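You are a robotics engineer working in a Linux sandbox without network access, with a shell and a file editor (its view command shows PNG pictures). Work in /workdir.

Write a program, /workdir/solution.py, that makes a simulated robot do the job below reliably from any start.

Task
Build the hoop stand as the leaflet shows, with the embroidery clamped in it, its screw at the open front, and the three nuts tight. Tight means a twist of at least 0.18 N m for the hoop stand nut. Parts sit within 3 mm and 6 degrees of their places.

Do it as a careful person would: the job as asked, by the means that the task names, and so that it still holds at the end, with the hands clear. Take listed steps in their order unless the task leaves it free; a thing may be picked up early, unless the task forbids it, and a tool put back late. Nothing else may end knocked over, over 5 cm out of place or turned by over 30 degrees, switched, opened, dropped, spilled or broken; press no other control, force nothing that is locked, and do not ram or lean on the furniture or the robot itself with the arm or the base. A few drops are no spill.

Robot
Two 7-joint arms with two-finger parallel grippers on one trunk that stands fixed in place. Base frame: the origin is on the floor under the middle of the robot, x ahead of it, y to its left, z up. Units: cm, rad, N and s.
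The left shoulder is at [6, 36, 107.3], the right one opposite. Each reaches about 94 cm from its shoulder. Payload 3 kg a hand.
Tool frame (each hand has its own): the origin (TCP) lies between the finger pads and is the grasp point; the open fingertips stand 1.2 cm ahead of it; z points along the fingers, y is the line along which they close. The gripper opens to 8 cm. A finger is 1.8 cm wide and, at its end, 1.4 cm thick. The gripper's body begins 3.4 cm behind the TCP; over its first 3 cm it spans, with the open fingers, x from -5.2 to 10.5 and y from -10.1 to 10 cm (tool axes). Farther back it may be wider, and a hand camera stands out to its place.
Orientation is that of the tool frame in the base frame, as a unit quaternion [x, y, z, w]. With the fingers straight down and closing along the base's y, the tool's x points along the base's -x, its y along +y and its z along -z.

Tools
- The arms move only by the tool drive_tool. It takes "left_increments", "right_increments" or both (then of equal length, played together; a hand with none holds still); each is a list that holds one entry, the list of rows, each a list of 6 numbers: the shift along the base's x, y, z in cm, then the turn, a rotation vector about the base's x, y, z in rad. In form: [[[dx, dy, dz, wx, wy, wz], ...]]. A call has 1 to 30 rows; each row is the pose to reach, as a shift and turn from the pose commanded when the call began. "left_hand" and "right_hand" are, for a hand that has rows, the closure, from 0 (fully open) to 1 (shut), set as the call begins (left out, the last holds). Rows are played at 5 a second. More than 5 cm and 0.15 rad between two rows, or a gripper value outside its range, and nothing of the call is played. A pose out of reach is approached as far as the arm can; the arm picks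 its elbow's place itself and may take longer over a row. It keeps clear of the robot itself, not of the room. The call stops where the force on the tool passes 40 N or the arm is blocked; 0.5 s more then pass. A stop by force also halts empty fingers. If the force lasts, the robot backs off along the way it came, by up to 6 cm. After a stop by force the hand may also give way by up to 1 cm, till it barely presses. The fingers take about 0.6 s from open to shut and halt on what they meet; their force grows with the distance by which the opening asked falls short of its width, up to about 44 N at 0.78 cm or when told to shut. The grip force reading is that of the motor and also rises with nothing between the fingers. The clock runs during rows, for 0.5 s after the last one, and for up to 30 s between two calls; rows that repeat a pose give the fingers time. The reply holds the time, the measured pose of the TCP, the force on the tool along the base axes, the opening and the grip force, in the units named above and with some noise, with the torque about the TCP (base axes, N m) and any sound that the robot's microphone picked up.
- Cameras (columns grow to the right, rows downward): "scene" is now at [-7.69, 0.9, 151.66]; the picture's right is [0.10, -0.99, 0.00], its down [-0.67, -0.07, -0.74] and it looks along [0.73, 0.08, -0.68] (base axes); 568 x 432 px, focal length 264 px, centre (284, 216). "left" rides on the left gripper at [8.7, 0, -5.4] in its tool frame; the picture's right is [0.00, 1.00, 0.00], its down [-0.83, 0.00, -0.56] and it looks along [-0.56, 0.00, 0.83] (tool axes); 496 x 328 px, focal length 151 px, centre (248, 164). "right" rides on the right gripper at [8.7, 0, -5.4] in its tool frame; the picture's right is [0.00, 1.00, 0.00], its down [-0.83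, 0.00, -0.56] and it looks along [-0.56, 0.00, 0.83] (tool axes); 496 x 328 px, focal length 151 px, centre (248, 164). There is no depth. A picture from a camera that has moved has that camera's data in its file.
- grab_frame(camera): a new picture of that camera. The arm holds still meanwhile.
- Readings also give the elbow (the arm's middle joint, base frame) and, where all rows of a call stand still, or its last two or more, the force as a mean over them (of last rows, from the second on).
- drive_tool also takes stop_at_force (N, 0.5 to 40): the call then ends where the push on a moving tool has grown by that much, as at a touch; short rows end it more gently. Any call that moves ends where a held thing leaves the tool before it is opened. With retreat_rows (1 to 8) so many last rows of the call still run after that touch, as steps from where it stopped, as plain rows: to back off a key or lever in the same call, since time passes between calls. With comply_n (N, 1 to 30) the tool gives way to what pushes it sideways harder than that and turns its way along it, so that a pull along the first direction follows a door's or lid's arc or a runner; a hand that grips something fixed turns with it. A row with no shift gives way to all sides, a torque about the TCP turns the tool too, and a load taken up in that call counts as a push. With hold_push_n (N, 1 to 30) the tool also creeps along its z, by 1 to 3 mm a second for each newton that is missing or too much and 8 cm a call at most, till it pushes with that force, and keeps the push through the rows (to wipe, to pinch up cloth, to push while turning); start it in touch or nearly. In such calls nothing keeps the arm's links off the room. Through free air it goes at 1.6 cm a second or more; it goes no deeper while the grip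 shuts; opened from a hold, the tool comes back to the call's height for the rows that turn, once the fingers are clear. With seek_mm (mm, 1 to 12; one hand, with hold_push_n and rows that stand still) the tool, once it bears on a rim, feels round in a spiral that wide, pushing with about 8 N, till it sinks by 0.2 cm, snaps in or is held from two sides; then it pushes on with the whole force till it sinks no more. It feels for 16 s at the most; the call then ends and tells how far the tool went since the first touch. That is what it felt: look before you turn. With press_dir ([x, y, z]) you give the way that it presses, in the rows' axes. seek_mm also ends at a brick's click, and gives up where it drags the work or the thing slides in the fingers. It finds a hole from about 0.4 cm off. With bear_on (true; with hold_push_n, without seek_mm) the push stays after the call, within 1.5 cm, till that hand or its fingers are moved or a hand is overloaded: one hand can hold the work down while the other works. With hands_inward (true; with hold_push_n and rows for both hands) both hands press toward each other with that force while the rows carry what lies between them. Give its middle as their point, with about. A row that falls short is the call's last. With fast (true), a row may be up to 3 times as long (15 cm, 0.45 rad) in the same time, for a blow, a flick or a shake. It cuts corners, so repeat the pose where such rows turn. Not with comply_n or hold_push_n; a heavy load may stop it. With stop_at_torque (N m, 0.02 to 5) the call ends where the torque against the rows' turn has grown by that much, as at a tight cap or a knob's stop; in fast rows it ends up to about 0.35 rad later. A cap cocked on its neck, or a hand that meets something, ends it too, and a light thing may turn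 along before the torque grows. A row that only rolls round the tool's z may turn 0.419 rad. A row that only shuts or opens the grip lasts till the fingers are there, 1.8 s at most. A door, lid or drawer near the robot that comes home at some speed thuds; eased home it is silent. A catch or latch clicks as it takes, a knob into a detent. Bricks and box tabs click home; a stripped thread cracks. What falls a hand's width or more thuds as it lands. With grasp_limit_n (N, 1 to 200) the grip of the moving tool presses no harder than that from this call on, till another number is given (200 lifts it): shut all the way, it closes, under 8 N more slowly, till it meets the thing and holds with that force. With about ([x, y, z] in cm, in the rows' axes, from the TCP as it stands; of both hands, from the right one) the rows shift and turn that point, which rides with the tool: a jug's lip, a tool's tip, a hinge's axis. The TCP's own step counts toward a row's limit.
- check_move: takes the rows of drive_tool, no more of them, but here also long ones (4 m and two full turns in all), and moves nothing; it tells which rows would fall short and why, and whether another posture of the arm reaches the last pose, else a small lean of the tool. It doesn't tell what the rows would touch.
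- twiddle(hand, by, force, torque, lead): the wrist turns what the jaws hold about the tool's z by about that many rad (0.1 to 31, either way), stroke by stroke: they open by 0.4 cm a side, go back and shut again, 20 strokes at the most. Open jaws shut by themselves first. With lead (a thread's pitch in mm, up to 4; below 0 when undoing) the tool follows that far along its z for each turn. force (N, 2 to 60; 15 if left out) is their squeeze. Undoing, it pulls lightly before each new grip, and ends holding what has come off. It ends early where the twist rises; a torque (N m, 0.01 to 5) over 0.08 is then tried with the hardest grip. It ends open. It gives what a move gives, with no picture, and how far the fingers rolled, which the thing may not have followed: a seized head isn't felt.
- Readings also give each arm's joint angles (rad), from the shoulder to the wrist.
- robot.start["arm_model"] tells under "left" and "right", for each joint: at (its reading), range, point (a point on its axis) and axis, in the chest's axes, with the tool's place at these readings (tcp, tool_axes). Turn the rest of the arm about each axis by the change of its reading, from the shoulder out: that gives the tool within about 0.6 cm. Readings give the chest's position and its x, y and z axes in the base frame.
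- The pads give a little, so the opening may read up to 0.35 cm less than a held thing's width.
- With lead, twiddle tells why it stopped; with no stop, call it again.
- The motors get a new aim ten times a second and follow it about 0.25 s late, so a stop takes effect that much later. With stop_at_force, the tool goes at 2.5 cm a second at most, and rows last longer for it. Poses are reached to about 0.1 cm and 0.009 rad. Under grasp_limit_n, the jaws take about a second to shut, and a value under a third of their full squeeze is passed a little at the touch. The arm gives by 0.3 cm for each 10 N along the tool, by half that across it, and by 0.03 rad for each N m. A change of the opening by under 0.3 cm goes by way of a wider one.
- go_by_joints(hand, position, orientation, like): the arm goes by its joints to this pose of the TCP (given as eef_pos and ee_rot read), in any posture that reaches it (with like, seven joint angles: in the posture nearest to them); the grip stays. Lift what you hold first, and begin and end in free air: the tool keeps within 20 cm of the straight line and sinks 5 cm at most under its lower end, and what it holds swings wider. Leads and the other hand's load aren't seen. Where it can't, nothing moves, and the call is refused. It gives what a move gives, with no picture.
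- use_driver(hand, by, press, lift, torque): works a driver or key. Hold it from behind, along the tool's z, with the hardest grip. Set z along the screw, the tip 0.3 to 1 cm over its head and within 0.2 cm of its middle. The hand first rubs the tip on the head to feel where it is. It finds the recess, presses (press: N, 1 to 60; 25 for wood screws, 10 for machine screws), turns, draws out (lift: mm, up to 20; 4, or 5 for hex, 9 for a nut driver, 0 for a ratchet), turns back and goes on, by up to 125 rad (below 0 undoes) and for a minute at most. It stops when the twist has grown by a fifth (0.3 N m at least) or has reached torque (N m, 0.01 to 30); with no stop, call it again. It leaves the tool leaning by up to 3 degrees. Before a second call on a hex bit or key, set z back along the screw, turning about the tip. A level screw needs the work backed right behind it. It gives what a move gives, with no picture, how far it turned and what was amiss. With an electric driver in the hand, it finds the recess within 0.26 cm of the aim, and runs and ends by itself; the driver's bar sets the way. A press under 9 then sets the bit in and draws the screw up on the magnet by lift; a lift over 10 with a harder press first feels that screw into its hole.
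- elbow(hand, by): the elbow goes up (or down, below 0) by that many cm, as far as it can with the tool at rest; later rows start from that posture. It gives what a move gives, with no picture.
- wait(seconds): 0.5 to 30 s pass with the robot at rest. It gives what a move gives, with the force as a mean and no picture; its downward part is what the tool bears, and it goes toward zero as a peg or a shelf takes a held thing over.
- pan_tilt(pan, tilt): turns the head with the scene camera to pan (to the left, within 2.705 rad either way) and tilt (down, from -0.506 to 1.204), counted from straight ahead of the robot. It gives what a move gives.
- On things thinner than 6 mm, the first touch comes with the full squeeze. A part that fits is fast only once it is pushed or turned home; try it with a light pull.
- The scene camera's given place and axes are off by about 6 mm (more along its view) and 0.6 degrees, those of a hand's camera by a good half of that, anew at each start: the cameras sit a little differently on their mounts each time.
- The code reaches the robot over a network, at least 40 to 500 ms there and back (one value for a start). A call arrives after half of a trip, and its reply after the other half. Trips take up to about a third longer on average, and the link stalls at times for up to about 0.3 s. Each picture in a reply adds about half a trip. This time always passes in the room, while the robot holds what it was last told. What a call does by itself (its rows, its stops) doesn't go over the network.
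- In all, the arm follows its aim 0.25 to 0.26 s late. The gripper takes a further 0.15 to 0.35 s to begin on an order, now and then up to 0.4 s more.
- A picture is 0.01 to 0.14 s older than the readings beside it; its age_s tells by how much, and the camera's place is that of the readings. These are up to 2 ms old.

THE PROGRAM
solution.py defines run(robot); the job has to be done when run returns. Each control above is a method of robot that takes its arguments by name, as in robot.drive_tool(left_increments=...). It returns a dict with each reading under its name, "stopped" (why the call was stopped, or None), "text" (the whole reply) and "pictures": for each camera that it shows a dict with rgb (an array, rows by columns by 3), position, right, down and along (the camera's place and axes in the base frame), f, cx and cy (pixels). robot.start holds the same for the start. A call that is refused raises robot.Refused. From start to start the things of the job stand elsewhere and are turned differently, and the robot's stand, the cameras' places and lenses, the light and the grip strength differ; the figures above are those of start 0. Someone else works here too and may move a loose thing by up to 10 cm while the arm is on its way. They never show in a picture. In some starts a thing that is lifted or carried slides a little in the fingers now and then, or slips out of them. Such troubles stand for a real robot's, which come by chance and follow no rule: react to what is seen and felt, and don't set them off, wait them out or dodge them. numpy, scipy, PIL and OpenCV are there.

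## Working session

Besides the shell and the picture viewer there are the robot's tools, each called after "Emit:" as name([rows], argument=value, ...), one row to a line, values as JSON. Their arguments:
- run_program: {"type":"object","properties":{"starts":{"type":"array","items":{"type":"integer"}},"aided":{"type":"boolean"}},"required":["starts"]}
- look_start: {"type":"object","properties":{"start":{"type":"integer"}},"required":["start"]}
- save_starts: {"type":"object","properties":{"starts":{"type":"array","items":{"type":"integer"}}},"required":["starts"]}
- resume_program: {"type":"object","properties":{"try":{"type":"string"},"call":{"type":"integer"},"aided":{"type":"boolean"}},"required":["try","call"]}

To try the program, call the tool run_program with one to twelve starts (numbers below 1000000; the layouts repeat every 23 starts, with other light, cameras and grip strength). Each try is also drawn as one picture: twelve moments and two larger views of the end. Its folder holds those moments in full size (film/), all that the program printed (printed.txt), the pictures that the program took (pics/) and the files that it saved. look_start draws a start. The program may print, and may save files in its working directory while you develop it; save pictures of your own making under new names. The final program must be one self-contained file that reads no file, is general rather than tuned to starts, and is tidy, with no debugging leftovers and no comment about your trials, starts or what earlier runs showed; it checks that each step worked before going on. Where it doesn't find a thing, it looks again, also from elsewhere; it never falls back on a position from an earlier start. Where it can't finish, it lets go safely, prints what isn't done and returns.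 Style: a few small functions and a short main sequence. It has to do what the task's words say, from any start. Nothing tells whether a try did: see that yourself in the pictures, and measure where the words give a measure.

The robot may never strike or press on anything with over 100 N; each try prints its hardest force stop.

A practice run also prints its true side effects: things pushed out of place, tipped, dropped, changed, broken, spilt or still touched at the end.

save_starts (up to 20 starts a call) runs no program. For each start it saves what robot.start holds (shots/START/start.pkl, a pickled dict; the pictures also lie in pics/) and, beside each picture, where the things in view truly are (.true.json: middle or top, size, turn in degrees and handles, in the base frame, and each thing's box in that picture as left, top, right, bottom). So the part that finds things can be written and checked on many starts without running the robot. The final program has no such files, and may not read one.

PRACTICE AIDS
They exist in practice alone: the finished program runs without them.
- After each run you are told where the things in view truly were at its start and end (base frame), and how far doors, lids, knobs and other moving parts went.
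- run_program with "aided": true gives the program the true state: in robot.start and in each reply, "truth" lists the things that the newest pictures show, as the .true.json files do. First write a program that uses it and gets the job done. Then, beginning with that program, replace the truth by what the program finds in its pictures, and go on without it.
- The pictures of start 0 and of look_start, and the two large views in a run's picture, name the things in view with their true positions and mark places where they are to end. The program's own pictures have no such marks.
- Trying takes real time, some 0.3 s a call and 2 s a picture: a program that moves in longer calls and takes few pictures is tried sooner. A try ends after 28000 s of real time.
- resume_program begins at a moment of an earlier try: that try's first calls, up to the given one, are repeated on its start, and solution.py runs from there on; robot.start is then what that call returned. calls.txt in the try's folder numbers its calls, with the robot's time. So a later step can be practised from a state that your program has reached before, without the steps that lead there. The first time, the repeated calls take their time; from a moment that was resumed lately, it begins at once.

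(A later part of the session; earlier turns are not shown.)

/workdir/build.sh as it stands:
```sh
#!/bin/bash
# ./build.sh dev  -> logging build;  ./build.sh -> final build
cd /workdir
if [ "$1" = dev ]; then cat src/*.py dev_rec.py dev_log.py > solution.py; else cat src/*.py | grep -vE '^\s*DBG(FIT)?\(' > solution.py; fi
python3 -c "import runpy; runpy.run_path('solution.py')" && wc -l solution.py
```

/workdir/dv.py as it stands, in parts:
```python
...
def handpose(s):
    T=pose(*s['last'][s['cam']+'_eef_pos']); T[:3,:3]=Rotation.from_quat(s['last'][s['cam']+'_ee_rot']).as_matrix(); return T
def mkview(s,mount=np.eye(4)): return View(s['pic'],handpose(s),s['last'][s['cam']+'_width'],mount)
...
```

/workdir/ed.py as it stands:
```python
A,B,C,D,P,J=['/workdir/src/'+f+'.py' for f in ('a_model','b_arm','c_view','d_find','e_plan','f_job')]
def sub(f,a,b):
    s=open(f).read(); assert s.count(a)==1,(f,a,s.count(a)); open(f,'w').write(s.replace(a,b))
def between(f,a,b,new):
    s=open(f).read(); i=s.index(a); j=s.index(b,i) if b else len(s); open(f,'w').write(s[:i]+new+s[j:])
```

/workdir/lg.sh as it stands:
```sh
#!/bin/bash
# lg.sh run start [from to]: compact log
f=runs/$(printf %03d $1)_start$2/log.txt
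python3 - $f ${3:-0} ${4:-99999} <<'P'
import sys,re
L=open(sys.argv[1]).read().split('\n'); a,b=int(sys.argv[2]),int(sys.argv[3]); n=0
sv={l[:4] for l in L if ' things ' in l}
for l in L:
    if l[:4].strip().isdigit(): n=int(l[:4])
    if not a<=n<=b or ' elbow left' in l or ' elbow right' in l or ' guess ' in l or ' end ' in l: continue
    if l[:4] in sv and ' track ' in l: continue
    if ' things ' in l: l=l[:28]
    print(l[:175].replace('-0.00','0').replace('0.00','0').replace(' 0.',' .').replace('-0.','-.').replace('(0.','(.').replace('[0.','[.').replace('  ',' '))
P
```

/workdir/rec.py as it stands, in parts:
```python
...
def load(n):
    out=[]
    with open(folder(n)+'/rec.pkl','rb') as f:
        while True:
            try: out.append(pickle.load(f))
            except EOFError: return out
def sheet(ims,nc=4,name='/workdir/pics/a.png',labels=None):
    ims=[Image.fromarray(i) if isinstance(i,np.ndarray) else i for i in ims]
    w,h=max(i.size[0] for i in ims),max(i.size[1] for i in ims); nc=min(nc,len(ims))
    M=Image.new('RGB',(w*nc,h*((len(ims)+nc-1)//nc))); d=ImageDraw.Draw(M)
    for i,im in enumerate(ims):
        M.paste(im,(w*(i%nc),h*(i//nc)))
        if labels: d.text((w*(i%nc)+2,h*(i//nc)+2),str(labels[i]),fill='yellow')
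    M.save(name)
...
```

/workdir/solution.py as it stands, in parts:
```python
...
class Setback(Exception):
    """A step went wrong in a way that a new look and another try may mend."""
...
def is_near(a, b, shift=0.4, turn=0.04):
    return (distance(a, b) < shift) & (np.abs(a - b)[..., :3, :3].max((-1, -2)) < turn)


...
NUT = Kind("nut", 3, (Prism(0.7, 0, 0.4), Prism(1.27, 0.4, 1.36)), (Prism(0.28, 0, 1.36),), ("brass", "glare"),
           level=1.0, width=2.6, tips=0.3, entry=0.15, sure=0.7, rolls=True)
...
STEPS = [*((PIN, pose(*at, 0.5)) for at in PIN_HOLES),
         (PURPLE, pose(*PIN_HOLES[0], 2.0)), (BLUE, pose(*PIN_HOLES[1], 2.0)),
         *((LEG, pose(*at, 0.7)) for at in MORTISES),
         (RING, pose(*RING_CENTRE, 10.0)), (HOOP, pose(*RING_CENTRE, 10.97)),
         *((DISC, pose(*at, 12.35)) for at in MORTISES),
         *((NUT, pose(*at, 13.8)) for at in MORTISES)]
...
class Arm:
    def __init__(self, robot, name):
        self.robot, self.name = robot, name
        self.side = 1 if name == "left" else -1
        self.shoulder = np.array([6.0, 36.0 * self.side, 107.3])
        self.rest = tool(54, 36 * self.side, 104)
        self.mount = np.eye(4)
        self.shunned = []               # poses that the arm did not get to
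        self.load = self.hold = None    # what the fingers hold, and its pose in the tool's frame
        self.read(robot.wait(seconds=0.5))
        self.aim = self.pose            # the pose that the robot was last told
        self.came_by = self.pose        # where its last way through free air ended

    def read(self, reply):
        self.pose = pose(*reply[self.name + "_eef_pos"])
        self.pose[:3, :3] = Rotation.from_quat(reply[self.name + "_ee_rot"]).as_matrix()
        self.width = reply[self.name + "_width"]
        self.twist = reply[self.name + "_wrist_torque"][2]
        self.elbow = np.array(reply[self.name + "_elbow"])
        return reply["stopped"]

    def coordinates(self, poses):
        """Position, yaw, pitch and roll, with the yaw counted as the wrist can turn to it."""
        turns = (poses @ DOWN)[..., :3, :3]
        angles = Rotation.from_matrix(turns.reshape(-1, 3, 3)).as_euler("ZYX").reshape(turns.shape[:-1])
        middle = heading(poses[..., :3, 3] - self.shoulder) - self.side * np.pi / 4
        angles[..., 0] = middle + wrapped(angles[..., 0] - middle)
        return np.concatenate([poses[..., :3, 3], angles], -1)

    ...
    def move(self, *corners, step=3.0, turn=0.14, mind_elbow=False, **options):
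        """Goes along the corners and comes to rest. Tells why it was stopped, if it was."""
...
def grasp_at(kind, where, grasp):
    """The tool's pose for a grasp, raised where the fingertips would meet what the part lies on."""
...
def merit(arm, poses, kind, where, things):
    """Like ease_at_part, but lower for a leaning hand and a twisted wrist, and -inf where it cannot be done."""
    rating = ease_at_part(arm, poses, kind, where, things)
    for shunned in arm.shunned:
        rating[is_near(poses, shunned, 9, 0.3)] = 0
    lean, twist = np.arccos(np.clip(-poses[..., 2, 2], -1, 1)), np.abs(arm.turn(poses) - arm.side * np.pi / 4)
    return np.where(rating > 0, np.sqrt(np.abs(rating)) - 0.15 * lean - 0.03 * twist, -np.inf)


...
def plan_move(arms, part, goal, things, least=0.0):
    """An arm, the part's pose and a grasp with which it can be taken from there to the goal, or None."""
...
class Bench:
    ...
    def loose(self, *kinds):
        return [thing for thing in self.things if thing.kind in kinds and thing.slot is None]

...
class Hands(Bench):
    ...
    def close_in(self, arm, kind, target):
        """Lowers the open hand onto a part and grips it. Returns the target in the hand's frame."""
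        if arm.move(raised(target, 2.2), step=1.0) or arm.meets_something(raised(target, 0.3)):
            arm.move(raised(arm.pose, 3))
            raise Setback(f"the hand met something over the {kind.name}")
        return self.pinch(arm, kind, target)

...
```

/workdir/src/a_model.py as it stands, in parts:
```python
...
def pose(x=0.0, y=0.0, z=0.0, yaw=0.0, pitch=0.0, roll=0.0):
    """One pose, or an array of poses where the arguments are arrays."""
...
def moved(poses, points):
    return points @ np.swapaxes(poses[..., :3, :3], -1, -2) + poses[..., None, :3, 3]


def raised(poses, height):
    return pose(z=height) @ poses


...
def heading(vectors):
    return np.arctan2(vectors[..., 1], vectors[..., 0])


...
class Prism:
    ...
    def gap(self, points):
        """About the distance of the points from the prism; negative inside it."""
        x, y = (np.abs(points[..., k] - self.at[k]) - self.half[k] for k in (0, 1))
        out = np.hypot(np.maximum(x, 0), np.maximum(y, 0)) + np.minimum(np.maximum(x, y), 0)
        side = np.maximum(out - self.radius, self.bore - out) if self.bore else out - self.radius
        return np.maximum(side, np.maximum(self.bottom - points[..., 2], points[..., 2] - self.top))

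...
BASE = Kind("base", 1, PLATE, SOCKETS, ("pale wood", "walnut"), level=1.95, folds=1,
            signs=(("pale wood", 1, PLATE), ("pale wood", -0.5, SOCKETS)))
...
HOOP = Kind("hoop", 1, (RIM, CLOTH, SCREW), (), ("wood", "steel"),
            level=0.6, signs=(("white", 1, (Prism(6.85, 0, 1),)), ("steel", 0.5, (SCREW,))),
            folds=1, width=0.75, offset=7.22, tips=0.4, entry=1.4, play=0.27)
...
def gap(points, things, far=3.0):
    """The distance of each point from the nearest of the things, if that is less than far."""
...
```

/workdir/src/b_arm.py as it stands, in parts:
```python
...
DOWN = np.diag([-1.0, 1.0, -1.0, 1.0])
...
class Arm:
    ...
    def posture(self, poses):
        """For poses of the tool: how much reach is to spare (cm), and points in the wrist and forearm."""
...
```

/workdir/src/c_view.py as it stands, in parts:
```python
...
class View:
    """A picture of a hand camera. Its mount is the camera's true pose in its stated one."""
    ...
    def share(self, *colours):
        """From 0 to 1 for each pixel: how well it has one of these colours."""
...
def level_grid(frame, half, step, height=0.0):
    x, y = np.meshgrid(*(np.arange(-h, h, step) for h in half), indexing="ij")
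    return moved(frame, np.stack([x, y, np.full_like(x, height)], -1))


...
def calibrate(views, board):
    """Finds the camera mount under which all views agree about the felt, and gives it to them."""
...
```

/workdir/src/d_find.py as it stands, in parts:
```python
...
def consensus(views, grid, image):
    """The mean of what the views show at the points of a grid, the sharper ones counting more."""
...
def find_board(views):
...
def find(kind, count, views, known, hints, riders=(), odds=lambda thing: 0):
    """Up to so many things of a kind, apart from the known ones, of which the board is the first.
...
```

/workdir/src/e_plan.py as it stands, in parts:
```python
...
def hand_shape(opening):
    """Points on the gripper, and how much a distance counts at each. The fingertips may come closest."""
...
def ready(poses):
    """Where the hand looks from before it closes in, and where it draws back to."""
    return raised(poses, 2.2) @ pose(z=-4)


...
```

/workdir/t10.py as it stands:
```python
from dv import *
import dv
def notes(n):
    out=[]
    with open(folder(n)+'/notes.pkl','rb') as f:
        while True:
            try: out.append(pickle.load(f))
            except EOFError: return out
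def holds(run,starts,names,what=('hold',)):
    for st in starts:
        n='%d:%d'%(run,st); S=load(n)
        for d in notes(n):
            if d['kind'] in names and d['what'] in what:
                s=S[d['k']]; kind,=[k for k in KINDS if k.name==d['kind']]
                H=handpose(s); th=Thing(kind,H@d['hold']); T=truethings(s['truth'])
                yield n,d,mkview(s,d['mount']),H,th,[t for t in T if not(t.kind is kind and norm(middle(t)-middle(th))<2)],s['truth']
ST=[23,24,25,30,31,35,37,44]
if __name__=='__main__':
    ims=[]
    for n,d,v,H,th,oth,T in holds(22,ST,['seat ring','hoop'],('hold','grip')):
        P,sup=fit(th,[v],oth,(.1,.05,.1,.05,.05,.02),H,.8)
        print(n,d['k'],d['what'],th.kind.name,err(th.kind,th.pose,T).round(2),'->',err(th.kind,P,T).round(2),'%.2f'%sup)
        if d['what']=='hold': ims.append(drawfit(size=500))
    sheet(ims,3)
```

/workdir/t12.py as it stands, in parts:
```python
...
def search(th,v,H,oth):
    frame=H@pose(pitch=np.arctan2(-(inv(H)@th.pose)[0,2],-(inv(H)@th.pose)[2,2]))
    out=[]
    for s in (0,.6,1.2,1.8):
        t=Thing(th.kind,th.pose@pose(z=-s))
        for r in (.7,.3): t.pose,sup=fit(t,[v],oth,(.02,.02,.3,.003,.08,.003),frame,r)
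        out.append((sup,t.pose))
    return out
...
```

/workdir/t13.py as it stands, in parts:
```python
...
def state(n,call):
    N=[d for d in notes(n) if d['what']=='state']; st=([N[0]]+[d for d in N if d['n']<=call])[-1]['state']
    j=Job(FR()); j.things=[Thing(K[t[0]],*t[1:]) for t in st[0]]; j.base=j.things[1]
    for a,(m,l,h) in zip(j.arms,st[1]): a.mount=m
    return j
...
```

```bash
cd /workdir && ./lg.sh 35 159 392 470 | grep -E 'plan|held|again|STOP|NOTE' | head; cat > t35.py <<'E'
from t13 import *
j=state('35:159',390); P=pose(66.53,-2.1,76.77,.52,-.45)@DOWN; pts,w=hand_shape(4.4)
for Q in (P,raised(P,1.1),raised(P,2.2),ready(P)):
    for t in j.things[1:]:
        g=gap(moved(Q,pts),[t]); g2=gap(j.arms[0].posture(Q)[1],[t],far=9)
        if g.min()<2 or g2.min()<8: print(t.kind.name,g.min().round(2),pts[g.argmin()],g2.min().round(1),end='; ')
    print(j.arms[0].posture(Q)[0])
import re
R=[]
for f in glob.glob('runs/03[245]_start*/log.txt'):
    L=[l for l in open(f) if ' plan ' in l or 'held gripped' in l or 'again' in l]
    for a,b in zip(L,L[1:]):
        m=re.search(r'plan (\w+) \[(.*?)\]',a)
        if m and ' plan ' not in b:
            arm=j.arms[m[1]=='right']; Q=pose(*map(float,m[2].split()))@DOWN
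            sp,J=arm.posture(ready(Q)); o=j.arms[m[1]!='right'].rest[:2,3]
            R.append((round(float(norm(J[0,:2]-o)),1),m[1][0],'ok' if 'held' in b else b[15:40].strip()))
print(sorted(R)[:16])
E
python3 t35.py
```

```text
Looking again: the hand met something over the nut
 439 1044s p108 plan left [66.56 -2.09 76.77 .52 -.45 0] [85.03 6.29 90.57 -.25 -.45 0] 1.49
 449 1075s p109 held gripped nut w 2.53 elbow [ 31. 20. 121.] settle 
 450 1078s p109 held lifted nut w 2.53 elbow [ 29. 21. 125.] settle 
 465 1108s p113 plan right [65.56 -6.49 76.62 .79 -.15 0] [71.85 -1.49 90.42 .54 -.15 0] 1.94
base 0.54 [-0.9 -3.6  0.7] 9.0; leg 1.38 [-5.2 -1.5 -4.8] 9.0; seat ring 1.64 [-5.2 -1.5 -4.8] 9.0; nut 0.68 [ 0.9 -3.7 -0.7] 9.0; nut 0.93 [0.  2.2 0.7] 9.0; 6.983795331247964
base 0.63 [-0.9 -2.9  0.7] 9.0; leg 1.38 [-5.2 -1.5 -4.8] 9.0; seat ring 1.44 [-5.2 -1.5 -4.8] 9.0; nut 1.27 [ 0.9 -3.6  0.7] 9.0; nut 0.93 [0.  2.2 0.7] 9.0; 7.1115902244620255
base 1.34 [ 0.  -3.6  0.7] 9.0; leg 1.38 [-5.2 -1.5 -4.8] 9.0; seat ring 1.44 [-5.2 -1.5 -4.8] 9.0; disc 1.85 [-5.2 -1.5 -4.8] 9.0; nut 1.59 [ 0.9 -2.2  0.7] 9.0; nut 1.59 [ 0.9 -2.2  0.7] 9.0; 7.245302538805235
7.696203399048173
[(12.4, 'l', 'ok'), (13.7, 'l', 'ok'), (15.2, 'r', 'the right hand did not ge'), (15.2, 'r', 'the right hand did not ge'), (15.2, 'r', 'the right hand did not ge'), (15.3, 'r', 'the right hand did not ge'), (15.3, 'r', 'the right hand did not ge'), (15.3, 'r', 'the right hand did not ge'), (16.2, 'l', 'ok'), (16.3, 'r', 'ok'), (16.3, 'r', 'ok'), (16.3, 'r', 'ok'), (16.4, 'r', 'ok'), (16.4, 'r', 'ok'), (16.4, 'r', 'ok'), (16.5, 'r', 'ok')]
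```

```bash
cd /workdir && cp -r src old/src35 && cat > e.py <<'E'
from ed import *
sub(B,'''        self.load = self.hold = None ''','''        self.bumped = []                # grasps at which the hand met something
        self.load = self.hold = None ''')
sub(P,'''        rating[is_near(poses, shunned, 9, 0.3)] = 0
''','''        rating[is_near(poses, shunned, 9, 0.3)] = 0
    for bumped in arm.bumped:
        rating[is_near(poses, bumped, 1, 0.1)] *= 0.4
''')
sub(J,'''            arm.move(raised(arm.pose, 3))
            raise Setback(f"the hand met''','''            arm.bumped.append(target)
            arm.move(raised(arm.pose, 3))
            raise Setback(f"the hand met''')
E
python3 e.py && cat > t36.py <<'E'
from t13 import *
j=state('35:159',390); n=min(j.loose(NUT),key=lambda t:norm(t.pose[:2,3]-(66.5,-2.1)))
for a in j.arms: a.pose=a.rest
for k in range(3):
    a,w,g=plan_move(j.arms,n,j.base.pose@STEPS[12][1],j.things,.9); t=grasp_at(NUT,w,g); print(a.name,a.coordinates(t)); a.bumped.append(t)
E
export OMP_NUM_THREADS=1; (timeout 100 python3 t8.py 5 2>&1 | tail -2 | cut -c1-200) & timeout 60 python3 t36.py; wait; ./build.sh; grep -nE 'DBG|open\(|pickle|truth|import ' solution.py; awk 'length>120' solution.py | wc -l; python3 - <<'E'
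import ast,builtins,symtable
s=open('/workdir/solution.py').read(); T=symtable.symtable(s,'s','exec'); G={x.get_name() for x in T.get_symbols() if x.is_assigned() or x.is_imported() or x.is_namespace()}
def walk(t):
    for x in t.get_symbols():
        if x.is_global() and x.get_name() not in G and not hasattr(builtins,x.get_name()): print('undefined',t.get_name(),x.get_name())
    for c in t.get_children(): walk(c)
walk(T); t=ast.parse(s)
used={n.id for n in ast.walk(t) if isinstance(n,ast.Name) and isinstance(n.ctx,ast.Load)}|{n.attr for n in ast.walk(t) if isinstance(n,ast.Attribute) and isinstance(n.ctx,ast.Load)}
print('unused',(G|{n.name for n in ast.walk(t) if isinstance(n,ast.FunctionDef)})-used)
for f in ast.walk(t):
    if isinstance(f,ast.FunctionDef):
        N=[n for n in ast.walk(f) if isinstance(n,ast.Name)]; u=({n.id for n in N if isinstance(n.ctx,ast.Store)}|{a.arg for a in f.args.args})-{n.id for n in N if isinstance(n.ctx,ast.Load)}-{'_','self'}
        if u: print(f.name,u)
E
```

```text
left [66.527 -2.075 76.769  0.524 -0.45   0.   ]
left [66.527 -2.075 76.796  0.262 -0.6    0.   ]
left [66.527 -2.075 76.796  0.524 -0.6   -0.   ]
 765  1607s p-1 end []
5 sim 719.7999999999996 1606.6000000000083 calls 766 cpu 19.022879362106323
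1556 solution.py
5:import contextlib
6:import functools
7:import itertools
8:from dataclasses import dataclass, replace
10:import cv2
11:import numpy as np
12:from numpy.linalg import inv, norm
13:from scipy.optimize import least_squares
14:from scipy.spatial.transform import Rotation
1449:            def in_the_open(there):
1452:            if not in_the_open(part):
1453:                self.park(part, part.pose, lambda there: distance(there.pose, top[-1].pose) > 21 and in_the_open(there))
0
unused {'run', '__init__'}
guesses {'score'}
```

Emit:
run_program(starts=[184,186,189,191,194,196,198,200,203,205])

```text
start 184: the program ran to its end; ended at 2273 s after 1051 calls; force stops 0; side effects: none; picture: runs/036_start184/film.png
truly, at the start (base frame, cm): hoop stand base middle [83.2, 2.7, 76.0], turned -90.0 degrees; walnut leg middle [64.8, 36.1, 81.6], turned -90.0 degrees; walnut leg middle [64.8, 31.1, 81.6], turned -90.0 degrees; walnut leg middle [64.9, 26.1, 81.6], turned -90.0 degrees; hoop seat ring middle [80.3, 36.1, 76.2], turned 80.0 degrees; beaded embroidery hoop middle [81.8, -22.3, 75.7], turned -90.0 degrees; walnut clamp disc middle [64.9, 19.4, 76.0], turned -90.0 degrees; walnut clamp disc middle [64.9, 12.8, 76.0], turned -90.0 degrees; walnut clamp disc middle [65.0, 6.2, 76.0], turned -90.0 degrees; brass spool pin middle [65.1, -16.6, 78.1], turned -90.0 degrees; purple nylon reel middle [62.9, -25.9, 76.9], turned 176.0 degrees; brass spool pin middle [65.1, -20.6, 78.1], turned -90.0 degrees; blue nylon reel middle [69.0, -19.5, 76.9], turned 101.0 degrees; hoop stand nut middle [65.0, -0.2, 75.7], turned -90.0 degrees; hoop stand nut middle [65.0, -5.8, 75.7], turned -90.0 degrees; hoop stand nut middle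 [63.2, -13.3, 75.7], turned -124.0 degrees
truly, at the end (base frame, cm): hoop stand base middle [76.5, 2.3, 76.0], turned -94.0 degrees; walnut leg middle [70.5, 10.3, 82.3], turned -97.0 degrees; walnut leg middle [69.6, -4.9, 82.3], turned -97.0 degrees; walnut leg middle [83.2, 1.9, 82.3], turned 173.0 degrees; hoop seat ring middle [74.1, 3.3, 86.2], turned 26.0 degrees; beaded embroidery hoop middle [73.9, 2.5, 86.6], turned -93.0 degrees; walnut clamp disc middle [69.6, -4.9, 87.8], turned -92.0 degrees; walnut clamp disc middle [83.2, 1.9, 87.8], turned -64.0 degrees; walnut clamp disc middle [70.5, 10.3, 87.8], turned -64.0 degrees; brass spool pin middle [82.7, -7.1, 78.6], turned -96.0 degrees; blue nylon reel middle [82.8, -7.1, 78.9], turned 98.0 degrees; hoop stand nut middle [69.6, -4.9, 88.9], turned -127.0 degrees; hoop stand nut middle [83.2, 1.9, 88.9], turned -154.0 degrees; hoop stand nut middle [70.5, 10.3, 88.9], turned -102.0 degrees
The hoop stand is built and its nuts are tight.

start 186: the program ran to its end; ended at 1867 s after 872 calls; force stops 0; side effects: none; picture: runs/036_start186/film.png
truly, at the start (base frame, cm): hoop stand base middle [83.7, 2.5, 76.0], turned -90.0 degrees; walnut leg middle [65.5, 36.0, 81.6], turned -90.0 degrees; walnut leg middle [65.5, 31.0, 81.6], turned -90.0 degrees; walnut leg middle [65.5, 26.0, 81.6], turned -90.0 degrees; hoop seat ring middle [81.5, 28.0, 77.0], turned -90.0 degrees; beaded embroidery hoop middle [82.2, -22.5, 75.7], turned -90.0 degrees; walnut clamp disc middle [65.5, 19.3, 76.0], turned -90.0 degrees; walnut clamp disc middle [65.5, 12.7, 76.0], turned -90.0 degrees; walnut clamp disc middle [65.5, 6.1, 76.0], turned -90.0 degrees; brass spool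 pin middle [65.5, -16.7, 78.1], turned -90.0 degrees; purple nylon reel middle [68.9, -21.1, 76.9], turned -13.0 degrees; brass spool pin middle [65.5, -20.7, 78.1], turned -90.0 degrees; blue nylon reel middle [57.1, -27.1, 75.9], turned -25.0 degrees; hoop stand nut middle [65.5, -0.3, 75.7], turned -90.0 degrees; hoop stand nut middle [65.5, -5.9, 75.7], turned -90.0 degrees; hoop stand nut middle [64.2, -12.5, 75.7], turned 14.0 degrees
truly, at the end (base frame, cm): hoop stand base middle [77.1, 2.4, 76.0], turned -92.0 degrees; walnut leg middle [70.8, 10.2, 82.3], turned -95.0 degrees; walnut leg middle [70.4, -5.0, 82.4], turned -92.0 degrees; walnut leg middle [83.8, 2.2, 82.3], turned 175.0 degrees; hoop seat ring middle [76.1, 2.4, 86.2], turned -91.0 degrees; beaded embroidery hoop middle [74.4, 2.5, 86.6], turned -91.0 degrees; walnut clamp disc middle [70.5, -5.0, 87.8], turned -92.0 degrees; walnut clamp disc middle [83.8, 2.2, 87.8], turned -75.0 degrees; walnut clamp disc middle [70.8, 10.2, 87.8], turned -91.0 degrees; brass spool pin middle [83.5, -6.8, 78.6], turned -89.0 degrees; blue nylon reel middle [83.5, -6.7, 78.9], turned -176.0 degrees; hoop stand nut middle [70.8, 10.2, 88.9], turned -122.0 degrees; hoop stand nut middle [83.8, 2.2, 88.9], turned -155.0 degrees; hoop stand nut middle [70.5, -5.0, 88.9], turned -59.0 degrees
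The hoop stand is built and its nuts are tight.

start 189: the program ran to its end; ended at 2104 s after 885 calls; force stops 0; side effects: none; picture: runs/036_start189/film.png
truly, at the start (base frame, cm): hoop stand base middle [83.7, 2.5, 76.0], turned -90.0 degrees; walnut leg middle [65.5, 36.0, 81.6], turned -90.0 degrees; walnut leg middle [65.5, 31.0, 81.6], turned -90.0 degrees; walnut leg middle [65.5, 26.0, 81.6], turned -90.0 degrees; hoop seat ring middle [81.5, 28.0, 77.0], turned -90.0 degrees; beaded embroidery hoop middle [82.2, -22.5, 75.7], turned -90.0 degrees; walnut clamp disc middle [65.5, 19.3, 76.0], turned -90.0 degrees; walnut clamp disc middle [65.5, 12.7, 76.0], turned -90.0 degrees; walnut clamp disc middle [65.5, 6.1, 76.0], turned -90.0 degrees; brass spool pin middle [65.5, -16.7, 78.1], turned -90.0 degrees; purple nylon reel middle [61.3, -17.8, 76.9], turned 74.0 degrees; brass spool pin middle [65.5, -20.7, 78.1], turned -90.0 degrees; blue nylon reel middle [59.8, -34.1, 76.9], turned -27.0 degrees; hoop stand nut middle [65.5, -0.3, 75.7], turned -90.0 degrees; hoop stand nut middle [65.5, -5.9, 75.7], turned -90.0 degrees; hoop stand nut middle [65.5, -11.5, 75.7], turned -90.0 degrees
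truly, at the end (base frame, cm): hoop stand base middle [77.5, 1.9, 76.0], turned -92.0 degrees; walnut leg middle [71.3, 9.8, 82.3], turned -95.0 degrees; walnut leg middle [70.7, -5.4, 82.3], turned -95.0 degrees; walnut leg middle [84.2, 1.7, 82.3], turned 175.0 degrees; hoop seat ring middle [76.4, 2.0, 86.2], turned -92.0 degrees; beaded embroidery hoop middle [74.9, 2.2, 86.6], turned -91.0 degrees; walnut clamp disc middle [70.7, -5.4, 87.8], turned -34.0 degrees; walnut clamp disc middle [84.1, 1.7, 87.8], turned -93.0 degrees; walnut clamp disc middle [71.3, 9.8, 87.8], turned -77.0 degrees; brass spool pin middle [83.9, -7.3, 78.6], turned -86.0 degrees; blue nylon reel middle [83.9, -7.4, 78.9], turned -60.0 degrees; hoop stand nut middle [71.3, 9.8, 88.9], turned -104.0 degrees; hoop stand nut middle [84.2, 1.7, 88.9], turned -154.0 degrees; hoop stand nut middle [70.7, -5.4, 88.9], turned -134.0 degrees
The hoop stand is built and its nuts are tight.

start 191: the program ran to its end; ended at 2101 s after 963 calls; force stops 0; side effects: none; picture: runs/036_start191/film.png
truly, at the start (base frame, cm): hoop stand base middle [79.8, -9.6, 76.0], turned -98.0 degrees; walnut leg middle [65.5, 26.0, 81.6], turned -90.0 degrees; walnut leg middle [65.5, 21.0, 81.6], turned -90.0 degrees; walnut leg middle [65.5, 16.0, 81.6], turned -90.0 degrees; hoop seat ring middle [78.7, 14.2, 77.0], turned 0.0 degrees; beaded embroidery hoop middle [82.2, -32.5, 75.7], turned -90.0 degrees; walnut clamp disc middle [65.5, 9.3, 76.0], turned -90.0 degrees; walnut clamp disc middle [65.5, 2.7, 76.0], turned -90.0 degrees; walnut clamp disc middle [65.5, -3.9, 76.0], turned -90.0 degrees; brass spool pin middle [65.5, -26.7, 78.1], turned -90.0 degrees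; purple nylon reel middle [61.4, -44.7, 76.9], turned -59.0 degrees; brass spool pin middle [65.5, -30.7, 78.1], turned -90.0 degrees; blue nylon reel middle [66.4, -48.6, 75.9], turned 135.0 degrees; hoop stand nut middle [64.0, -8.8, 75.7], turned -27.0 degrees; hoop stand nut middle [65.5, -15.9, 75.7], turned -90.0 degrees; hoop stand nut middle [65.5, -21.5, 75.7], turned -90.0 degrees
truly, at the end (base frame, cm): hoop stand base middle [76.7, -10.4, 76.0], turned -98.0 degrees; walnut leg middle [69.2, -17.0, 82.3], turned -102.0 degrees; walnut leg middle [71.3, -1.9, 82.3], turned -102.0 degrees; hoop seat ring middle [74.3, -9.2, 86.2], turned 22.0 degrees; beaded embroidery hoop middle [74.1, -10.0, 86.6], turned -101.0 degrees; walnut clamp disc middle [71.4, -1.9, 87.8], turned -99.0 degrees; walnut clamp disc middle [83.3, -11.4, 87.8], turned -88.0 degrees; walnut clamp disc middle [69.2, -17.0, 87.8], turned -173.0 degrees; blue nylon reel middle [82.0, -20.2, 78.9], turned 66.0 degrees; hoop stand nut middle [69.2, -17.0, 88.9], turned -51.0 degrees; hoop stand nut middle [71.3, -1.9, 88.9], turned -138.0 degrees; hoop stand nut middle [83.3, -11.4, 88.9], turned -158.0 degrees
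Looking again: the fingers missed the nut
Looking again: the nut has gone from where it was
The hoop stand is built and its nuts are tight.

start 194: the program ran to its end; ended at 2218 s after 967 calls; force stops 0; side effects: none; picture: runs/036_start194/film.png
truly, at the start (base frame, cm): hoop stand base middle [83.7, -2.5, 76.0], turned -90.0 degrees; walnut leg middle [65.5, 31.0, 81.6], turned -90.0 degrees; walnut leg middle [65.5, 26.0, 81.6], turned -90.0 degrees; walnut leg middle [65.5, 21.0, 81.6], turned -90.0 degrees; hoop seat ring middle [80.2, 31.6, 76.5], turned -93.0 degrees; beaded embroidery hoop middle [82.2, -27.5, 75.7], turned -90.0 degrees; walnut clamp disc middle [65.5, 14.3, 76.0], turned -90.0 degrees; walnut clamp disc middle [65.5, 7.7, 76.0], turned -90.0 degrees; walnut clamp disc middle [65.5, 1.1, 76.0], turned -90.0 degrees; brass spool pin middle [65.5, -21.7, 78.1], turned -90.0 degrees; purple nylon reel middle [82.2, -39.7, 76.9], turned 48.0 degrees; brass spool pin middle [65.5, -25.7, 78.1], turned -90.0 degrees; blue nylon reel middle [57.5, -18.4, 75.9], turned -85.0 degrees; hoop stand nut middle [65.5, -5.3, 75.7], turned -90.0 degrees; hoop stand nut middle [65.5, -10.9, 75.7], turned -90.0 degrees; hoop stand nut middle [63.7, -15.5, 75.7], turned -4.0 degrees
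truly, at the end (base frame, cm): hoop stand base middle [77.8, -6.0, 76.0], turned -93.0 degrees; walnut leg middle [70.9, -13.2, 82.3], turned -97.0 degrees; walnut leg middle [71.7, 2.0, 82.3], turned -97.0 degrees; hoop seat ring middle [75.1, -6.6, 86.2], turned 147.0 degrees; beaded embroidery hoop middle [75.2, -5.7, 86.6], turned -93.0 degrees; walnut clamp disc middle [70.9, -13.2, 87.8], turned -108.0 degrees; walnut clamp disc middle [71.6, 2.0, 87.8], turned -117.0 degrees; walnut clamp disc middle [84.4, -6.3, 87.8], turned -63.0 degrees; blue nylon reel middle [84.0, -15.3, 78.9], turned -88.0 degrees; hoop stand nut middle [71.7, 2.0, 88.9], turned -92.0 degrees; hoop stand nut middle [84.4, -6.3, 89.0], turned -153.0 degrees; hoop stand nut middle [70.8, -13.2, 88.9], turned -35.0 degrees
Looking again: the base is not to be seen where it was
Looking again: a part has slipped out of the fingers
The hoop stand is built and its nuts are tight.

start 196: the program ran to its end; ended at 1983 s after 937 calls; force stops 0; side effects: none; picture: runs/036_start196/film.png
truly, at the start (base frame, cm): hoop stand base middle [79.4, 15.4, 76.0], turned 80.0 degrees; walnut leg middle [65.5, 46.0, 81.6], turned -90.0 degrees; walnut leg middle [65.5, 41.0, 81.6], turned -90.0 degrees; walnut leg middle [65.5, 36.0, 81.6], turned -90.0 degrees; hoop seat ring middle [79.9, 46.0, 76.5], turned 25.0 degrees; beaded embroidery hoop middle [81.6, -10.8, 75.7], turned -98.0 degrees; walnut clamp disc middle [65.5, 29.3, 76.0], turned -90.0 degrees; walnut clamp disc middle [65.5, 22.7, 76.0], turned -90.0 degrees; walnut clamp disc middle [65.5, 16.1, 76.0], turned -90.0 degrees; brass spool pin middle [65.5, -6.7, 78.1], turned -90.0 degrees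; purple nylon reel middle [64.6, -18.5, 76.9], turned 129.0 degrees; brass spool pin middle [65.5, -10.7, 78.1], turned -90.0 degrees; blue nylon reel middle [76.9, -29.9, 75.3], turned 9.0 degrees; hoop stand nut middle [65.5, 9.7, 75.7], turned -90.0 degrees; hoop stand nut middle [65.5, 4.1, 75.7], turned -90.0 degrees; hoop stand nut middle [65.5, -1.5, 75.7], turned -90.0 degrees
truly, at the end (base frame, cm): hoop stand base middle [80.1, 15.0, 76.0], turned 76.0 degrees; walnut leg middle [73.6, 16.6, 82.3], turned -107.0 degrees; walnut leg middle [84.6, 6.1, 82.3], turned 164.0 degrees; hoop seat ring middle [82.7, 15.3, 86.2], turned -44.0 degrees; beaded embroidery hoop middle [82.8, 14.3, 86.6], turned 76.0 degrees; walnut clamp disc middle [84.5, 6.1, 87.8], turned -164.0 degrees; walnut clamp disc middle [88.2, 20.9, 87.8], turned -75.0 degrees; walnut clamp disc middle [73.6, 16.6, 87.8], turned -89.0 degrees; purple nylon reel middle [71.4, 7.8, 78.9], turned 144.0 degrees; blue nylon reel middle [75.6, 25.3, 78.9], turned -90.0 degrees; hoop stand nut middle [84.6, 6.1, 88.9], turned -177.0 degrees; hoop stand nut middle [88.2, 20.9, 88.9], turned -164.0 degrees; hoop stand nut middle [73.6, 16.6, 88.9], turned -57.0 degrees; green bead board middle [76.1, 12.5, 75.2], turned -90.0 degrees
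The hoop stand is built and its nuts are tight.

start 198: the program ran to its end; ended at 2102 s after 932 calls; force stops 0; side effects: none; picture: runs/036_start198/film.png
truly, at the start (base frame, cm): hoop stand base middle [88.7, -7.5, 76.0], turned -90.0 degrees; walnut leg middle [70.5, 26.0, 81.6], turned -90.0 degrees; walnut leg middle [70.5, 21.0, 81.6], turned -90.0 degrees; walnut leg middle [70.5, 16.0, 81.6], turned -90.0 degrees; hoop seat ring middle [84.1, 22.2, 77.0], turned -94.0 degrees; beaded embroidery hoop middle [87.2, -32.5, 75.7], turned -90.0 degrees; walnut clamp disc middle [70.5, 9.3, 76.0], turned -90.0 degrees; walnut clamp disc middle [70.5, 2.7, 76.0], turned -90.0 degrees; walnut clamp disc middle [70.5, -3.9, 76.0], turned -90.0 degrees; brass spool pin middle [70.5, -26.7, 78.1], turned -90.0 degrees; purple nylon reel middle [77.1, -11.2, 76.9], turned 82.0 degrees; brass spool pin middle [70.5, -30.7, 78.1], turned -90.0 degrees; blue nylon reel middle [65.8, -36.6, 76.9], turned 52.0 degrees; hoop stand nut middle [70.5, -10.3, 75.7], turned -90.0 degrees; hoop stand nut middle [70.5, -15.9, 75.7], turned -90.0 degrees; hoop stand nut middle [70.5, -21.5, 75.7], turned -90.0 degrees
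truly, at the end (base frame, cm): hoop stand base middle [81.8, -12.8, 76.0], turned -92.0 degrees; walnut leg middle [75.0, -20.2, 82.3], turned -95.0 degrees; walnut leg middle [75.6, -4.9, 82.3], turned -96.0 degrees; walnut leg middle [88.5, -13.1, 82.3], turned -95.0 degrees; hoop seat ring middle [80.7, -12.8, 86.2], turned -92.0 degrees; beaded embroidery hoop middle [79.1, -12.8, 86.6], turned -92.0 degrees; walnut clamp disc middle [75.0, -20.2, 87.8], turned -107.0 degrees; walnut clamp disc middle [75.6, -5.0, 87.8], turned -17.0 degrees; walnut clamp disc middle [88.4, -13.1, 87.8], turned -36.0 degrees; purple nylon reel middle [88.8, -4.0, 78.9], turned -174.0 degrees; blue nylon reel middle [88.2, -22.0, 78.9], turned 95.0 degrees; hoop stand nut middle [75.6, -4.9, 88.9], turned -92.0 degrees; hoop stand nut middle [75.0, -20.2, 88.9], turned -103.0 degrees; hoop stand nut middle [88.5, -13.1, 88.9], turned -77.0 degrees
Looking again: the pin is not in its place
The hoop stand is built and its nuts are tight.

start 200: the program ran to its end; ended at 1992 s after 955 calls; force stops 0; side effects: none; picture: runs/036_start200/film.png
truly, at the start (base frame, cm): hoop stand base middle [83.7, 2.5, 76.0], turned -90.0 degrees; walnut leg middle [65.5, 36.0, 81.6], turned -90.0 degrees; walnut leg middle [65.5, 31.0, 81.6], turned -90.0 degrees; walnut leg middle [65.5, 26.0, 81.6], turned -90.0 degrees; hoop seat ring middle [76.9, 37.2, 76.2], turned -90.0 degrees; beaded embroidery hoop middle [82.2, -22.5, 75.7], turned -90.0 degrees; walnut clamp disc middle [65.5, 19.3, 76.0], turned -90.0 degrees; walnut clamp disc middle [65.5, 12.7, 76.0], turned -90.0 degrees; walnut clamp disc middle [65.5, 6.1, 76.0], turned -90.0 degrees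; brass spool pin middle [65.5, -16.7, 78.1], turned -90.0 degrees; purple nylon reel middle [63.1, -24.2, 76.9], turned -107.0 degrees; brass spool pin middle [65.5, -20.7, 78.1], turned -90.0 degrees; blue nylon reel middle [60.3, -39.9, 75.3], turned 171.0 degrees; hoop stand nut middle [65.5, -0.3, 75.7], turned -90.0 degrees; hoop stand nut middle [65.1, -4.4, 75.7], turned -168.0 degrees; hoop stand nut middle [65.5, -11.5, 75.7], turned -90.0 degrees
truly, at the end (base frame, cm): hoop stand base middle [77.9, 2.7, 76.0], turned -92.0 degrees; walnut leg middle [71.7, 10.4, 82.4], turned -94.0 degrees; walnut leg middle [71.2, -4.7, 82.3], turned -93.0 degrees; walnut leg middle [84.6, 2.4, 82.3], turned 175.0 degrees; hoop seat ring middle [76.8, 2.7, 86.2], turned -92.0 degrees; beaded embroidery hoop middle [75.3, 2.8, 86.6], turned -91.0 degrees; walnut clamp disc middle [71.2, -4.8, 87.8], turned -76.0 degrees; walnut clamp disc middle [84.6, 2.5, 87.8], turned -47.0 degrees; walnut clamp disc middle [71.7, 10.4, 87.8], turned -65.0 degrees; brass spool pin middle [84.3, -6.5, 78.6], turned -94.0 degrees; blue nylon reel middle [84.4, -6.5, 78.9], turned -98.0 degrees; hoop stand nut middle [71.7, 10.4, 89.0], turned -134.0 degrees; hoop stand nut middle [84.6, 2.4, 88.9], turned 133.0 degrees; hoop stand nut middle [71.2, -4.7, 88.9], turned -132.0 degrees
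Looking again: the right hand did not get through
The hoop stand is built and its nuts are tight.

start 203: the program ran to its end; ended at 2089 s after 953 calls; force stops 0; side effects: none; picture: runs/036_start203/film.png
truly, at the start (base frame, cm): hoop stand base middle [83.6, -8.6, 76.0], turned -90.0 degrees; walnut leg middle [65.3, 24.9, 81.6], turned -90.0 degrees; walnut leg middle [65.3, 19.9, 81.6], turned -90.0 degrees; walnut leg middle [65.3, 14.9, 81.6], turned -90.0 degrees; hoop seat ring middle [81.6, 28.8, 76.3], turned 17.0 degrees; beaded embroidery hoop middle [82.1, -33.6, 75.7], turned -90.0 degrees; walnut clamp disc middle [65.4, 8.2, 76.0], turned -90.0 degrees; walnut clamp disc middle [65.4, 1.6, 76.0], turned -90.0 degrees; walnut clamp disc middle [65.4, -5.0, 76.0], turned -90.0 degrees; brass spool pin middle [65.4, -27.8, 78.1], turned -90.0 degrees; purple nylon reel middle [57.6, -35.4, 75.9], turned 117.0 degrees; brass spool pin middle [65.4, -31.8, 78.1], turned -90.0 degrees; blue nylon reel middle [57.4, -10.9, 75.9], turned -156.0 degrees; hoop stand nut middle [65.4, -11.4, 75.7], turned -90.0 degrees; hoop stand nut middle [65.4, -17.0, 75.7], turned -90.0 degrees; hoop stand nut middle [65.4, -22.6, 75.7], turned -90.0 degrees
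truly, at the end (base frame, cm): hoop stand base middle [78.1, -5.1, 76.0], turned -94.0 degrees; walnut leg middle [71.1, -12.2, 82.3], turned -98.0 degrees; walnut leg middle [72.2, 2.9, 82.3], turned -97.0 degrees; hoop seat ring middle [75.6, -4.1, 86.2], turned 26.0 degrees; beaded embroidery hoop middle [75.6, -4.8, 86.6], turned -94.0 degrees; walnut clamp disc middle [71.1, -12.3, 87.8], turned -6.0 degrees; walnut clamp disc middle [72.2, 2.9, 87.8], turned -21.0 degrees; walnut clamp disc middle [84.8, -5.6, 87.8], turned -36.0 degrees; brass spool pin middle [84.2, -14.6, 78.6], turned -82.0 degrees; blue nylon reel middle [84.2, -14.7, 78.9], turned -161.0 degrees; hoop stand nut middle [84.8, -5.6, 88.9], turned -92.0 degrees; hoop stand nut middle [72.2, 2.9, 88.9], turned -125.0 degrees; hoop stand nut middle [71.1, -12.2, 88.9], turned -148.0 degrees
The hoop stand is built and its nuts are tight.

start 205: the program ran to its end; ended at 2094 s after 900 calls; force stops 0; side effects: none; picture: runs/036_start205/film.png
truly, at the start (base frame, cm): hoop stand base middle [83.7, 7.5, 76.0], turned -90.0 degrees; walnut leg middle [65.5, 41.0, 81.6], turned -90.0 degrees; walnut leg middle [65.5, 36.0, 81.6], turned -90.0 degrees; walnut leg middle [65.5, 31.0, 81.6], turned -90.0 degrees; hoop seat ring middle [78.8, 44.5, 76.4], turned -163.0 degrees; beaded embroidery hoop middle [83.2, -14.0, 75.7], turned 4.0 degrees; walnut clamp disc middle [65.5, 24.3, 76.0], turned -90.0 degrees; walnut clamp disc middle [65.5, 17.7, 76.0], turned -90.0 degrees; walnut clamp disc middle [65.5, 11.1, 76.0], turned -90.0 degrees; brass spool pin middle [65.5, -11.7, 78.1], turned -90.0 degrees; purple nylon reel middle [81.0, -26.7, 76.9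], turned 101.0 degrees; brass spool pin middle [65.5, -15.7, 78.1], turned -90.0 degrees; blue nylon reel middle [57.1, -28.0, 75.9], turned -92.0 degrees; hoop stand nut middle [66.4, 6.3, 75.7], turned -89.0 degrees; hoop stand nut middle [66.5, -2.1, 75.7], turned 146.0 degrees; hoop stand nut middle [65.5, -6.5, 75.7], turned -90.0 degrees
truly, at the end (base frame, cm): hoop stand base middle [77.7, 12.9, 76.0], turned -93.0 degrees; walnut leg middle [71.5, 20.9, 82.3], turned -96.0 degrees; walnut leg middle [70.8, 5.6, 82.3], turned -96.0 degrees; walnut leg middle [84.4, 12.6, 82.3], turned -96.0 degrees; hoop seat ring middle [75.1, 12.2, 86.2], turned 148.0 degrees; beaded embroidery hoop middle [76.2, 13.2, 86.6], turned 107.0 degrees; walnut clamp disc middle [70.9, 5.6, 87.8], turned 133.0 degrees; walnut clamp disc middle [84.3, 12.7, 87.8], turned -63.0 degrees; walnut clamp disc middle [71.5, 20.8, 87.8], turned -18.0 degrees; brass spool pin middle [83.9, 3.6, 78.6], turned -48.0 degrees; blue nylon reel middle [84.0, 3.7, 78.9], turned -79.0 degrees; hoop stand nut middle [70.8, 5.6, 88.9], turned -152.0 degrees; hoop stand nut middle [84.4, 12.7, 88.9], turned 64.0 degrees; hoop stand nut middle [71.5, 20.9, 88.9], turned -75.0 degrees
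Looking again: the base is not to be seen where it was
The hoop stand is built and its nuts are tight.
```

```bash
cd /workdir && cp solution.py old/final36.py && cp -r src old/src36 && ls runs/036_start205/pics/*.png | sed 's/.*\///;s/.png//' | tr '\n' ' ' | cut -c1-1100; echo; cat runs/036_start205/pics/$(ls runs/036_start205/pics | grep json | sed -n 6p) | tr -d ' \n' | cut -c1-500; cat > t37.py <<'E'
from rec import *
F=sorted(glob.glob('runs/036_start205/pics/*.png'))[3:]
ks=[9,10,12,15]+list(range(58,90))
sheet([Image.open(F[k]).rotate(180).resize((248,164)) for k in ks],6,labels=ks)
E
python3 t37.py
```

```text
000_left 000_right 000_scene 006_left 007_right 009_left 013_left 017_left 021_left 026_left 029_left 031_left 038_right 042_right 046_right 050_right 055_right 058_right 060_right 072_left 079_left 082_left 086_left 090_left 094_left 097_left 099_left 105_right 109_right 112_right 117_right 120_right 123_right 125_right 136_left 139_right 147_left 148_right 152_left 161_left 162_left 169_left 173_left 182_left 183_left 189_left 193_right 202_right 211_left 219_left 220_left 228_left 232_left 241_left 242_left 249_left 252_left 261_left 272_right 281_right 289_left 296_left 302_left 310_left 311_left 317_left 320_left 327_left 328_left 334_left 337_left 344_left 345_left 351_left 354_left 362_left 363_left 367_left 373_left 375_left 379_right 388_right 389_right 394_right 402_right 403_right 406_left 414_left 415_left 421_left 423_left 427_right 434_right 435_right 442_right 444_right 448_left 456_left 457_left 464_left 466_left 468_left 476_left 477_left 486_left 488_left 490_left 497_left 498_left 506_left 508_left 510_left 519_left 520_left 528_left 530_left 531_left 533_left 655_

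{"position":[57.1,41.01,101.94],"right":[-0.0055,1.0,-0.0011],"down":[0.9213,0.0055,0.3889],"along":[0.3889,0.0011,-0.9213],"f":151.2,"cx":248.0,"cy":164.0,"age_s":0.034}
```

View /workdir/pics/a.png

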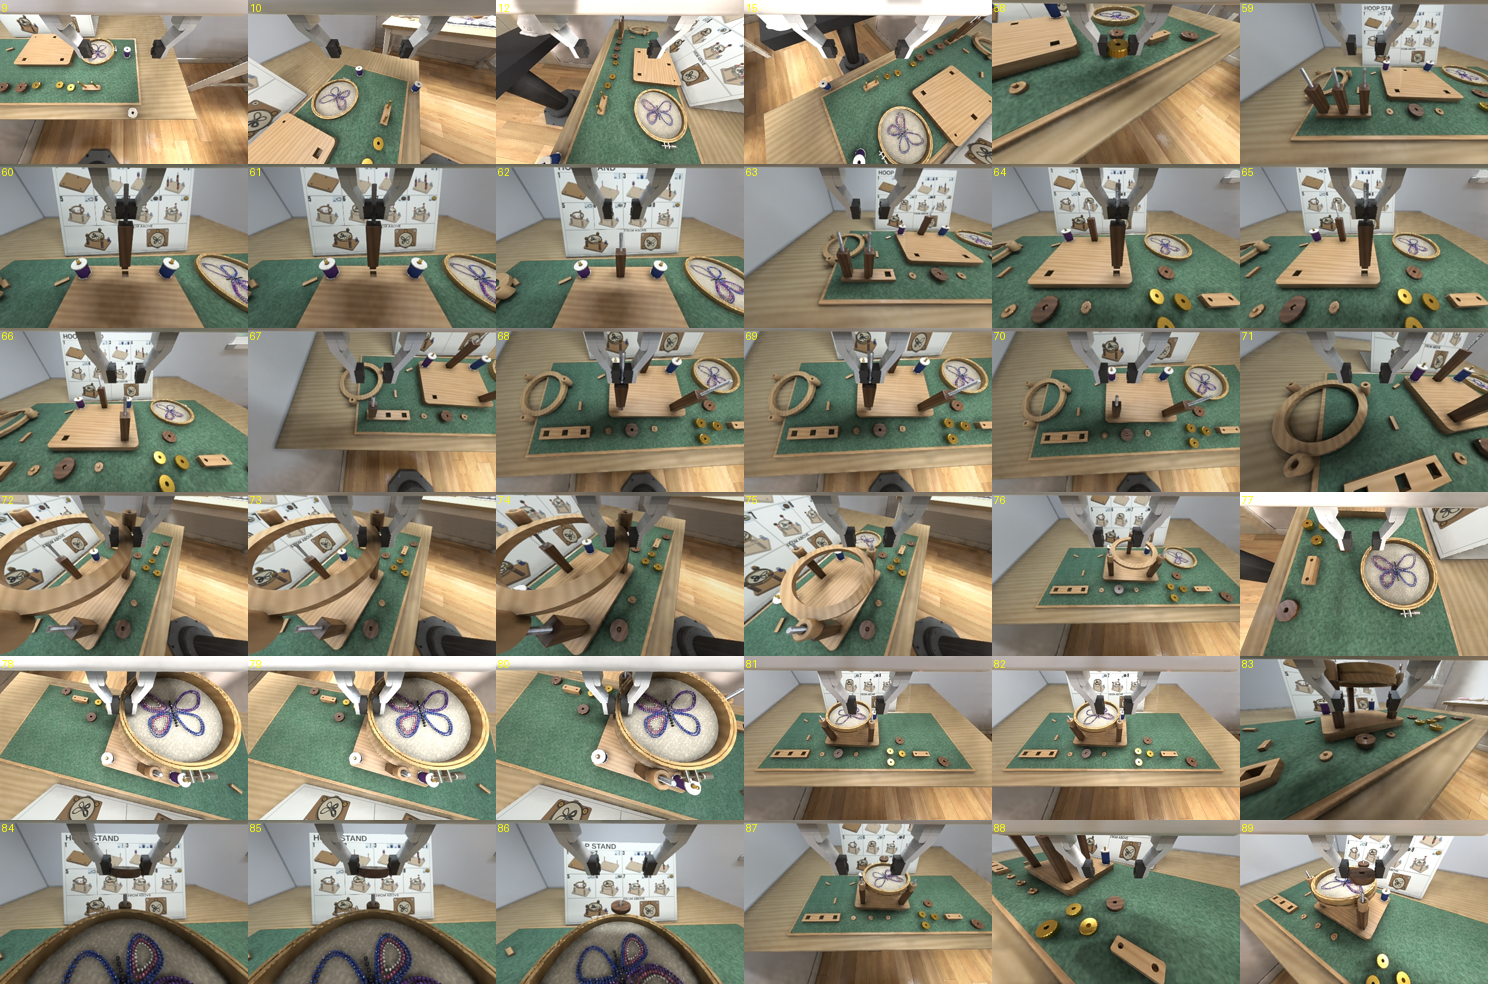

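```bash
cd /workdir && cat > t38.py <<'E'
from t13 import *
import json
s0=load('35:159')[3]; CAM=inv(handpose(s0))@mkview(s0).stated
def pv(f):
    d=json.load(open(f[:-4]+'.json')); d['rgb']=np.array(Image.open(f).convert('RGB'))
    P=pose(*d['position']); P[:3,:3]=np.c_[d['right'],d['down'],d['along']]
    return View(d,P@inv(CAM),8,np.eye(4))
def first(dirn,second=None):
    F=sorted(glob.glob(dirn+'/pics/*.png'),key=lambda f:int(f.split('/')[-1].split('_')[0]))[3:]
    b=find_board([pv(f) for f in F[:2]]); V=[pv(f) for f in F[2:16]]
    M=[calibrate(V[:7],b.pose),calibrate(V[7:],b.pose)]; b=find_board(V)
    if second:
        V=[pv(f) for f in F[second:second+14]]
        for k,v in enumerate(V): v.camera=v.stated@M[k//7]
    return V,b
if __name__=='__main__':
    ims=[]
    for sec in (None,17):
        V,b=first('runs/036_start205',sec); base=find(BASE,1,V,[b],[]); h=find(HOOP,1,V,[b]+base,[])[0]
        print(base[0].pose[:3,3],h.pose[:3,3],np.degrees(heading(h.pose[:3,0])))
        g=level_grid(pose(*h.pose[:3,3]),(14,14),.08,.7)
        ims.append(np.stack([consensus(V,g,lambda v:v.rgb[...,c]*v.open) for c in range(3)],-1).clip(0,255).astype(np.uint8))
        for f in (lambda v:v.share('steel'),lambda v:v.felt,lambda v:v.share('wood','pale wood')):
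            ims.append(np.stack([consensus(V,g,f)*255]*3,-1).clip(0,255).astype(np.uint8))
    sheet(ims,4)
E
time OMP_NUM_THREADS=1 python3 t38.py
```

```text
[83.71   7.477 74.987] [ 83.25  -13.453  74.998] -109.18545782730938
[80.914 11.838 75.002] [ 83.25  -13.445  75.013] 94.75214134884607
real	0m15.680s
user	0m15.385s
sys	0m0.582s
```

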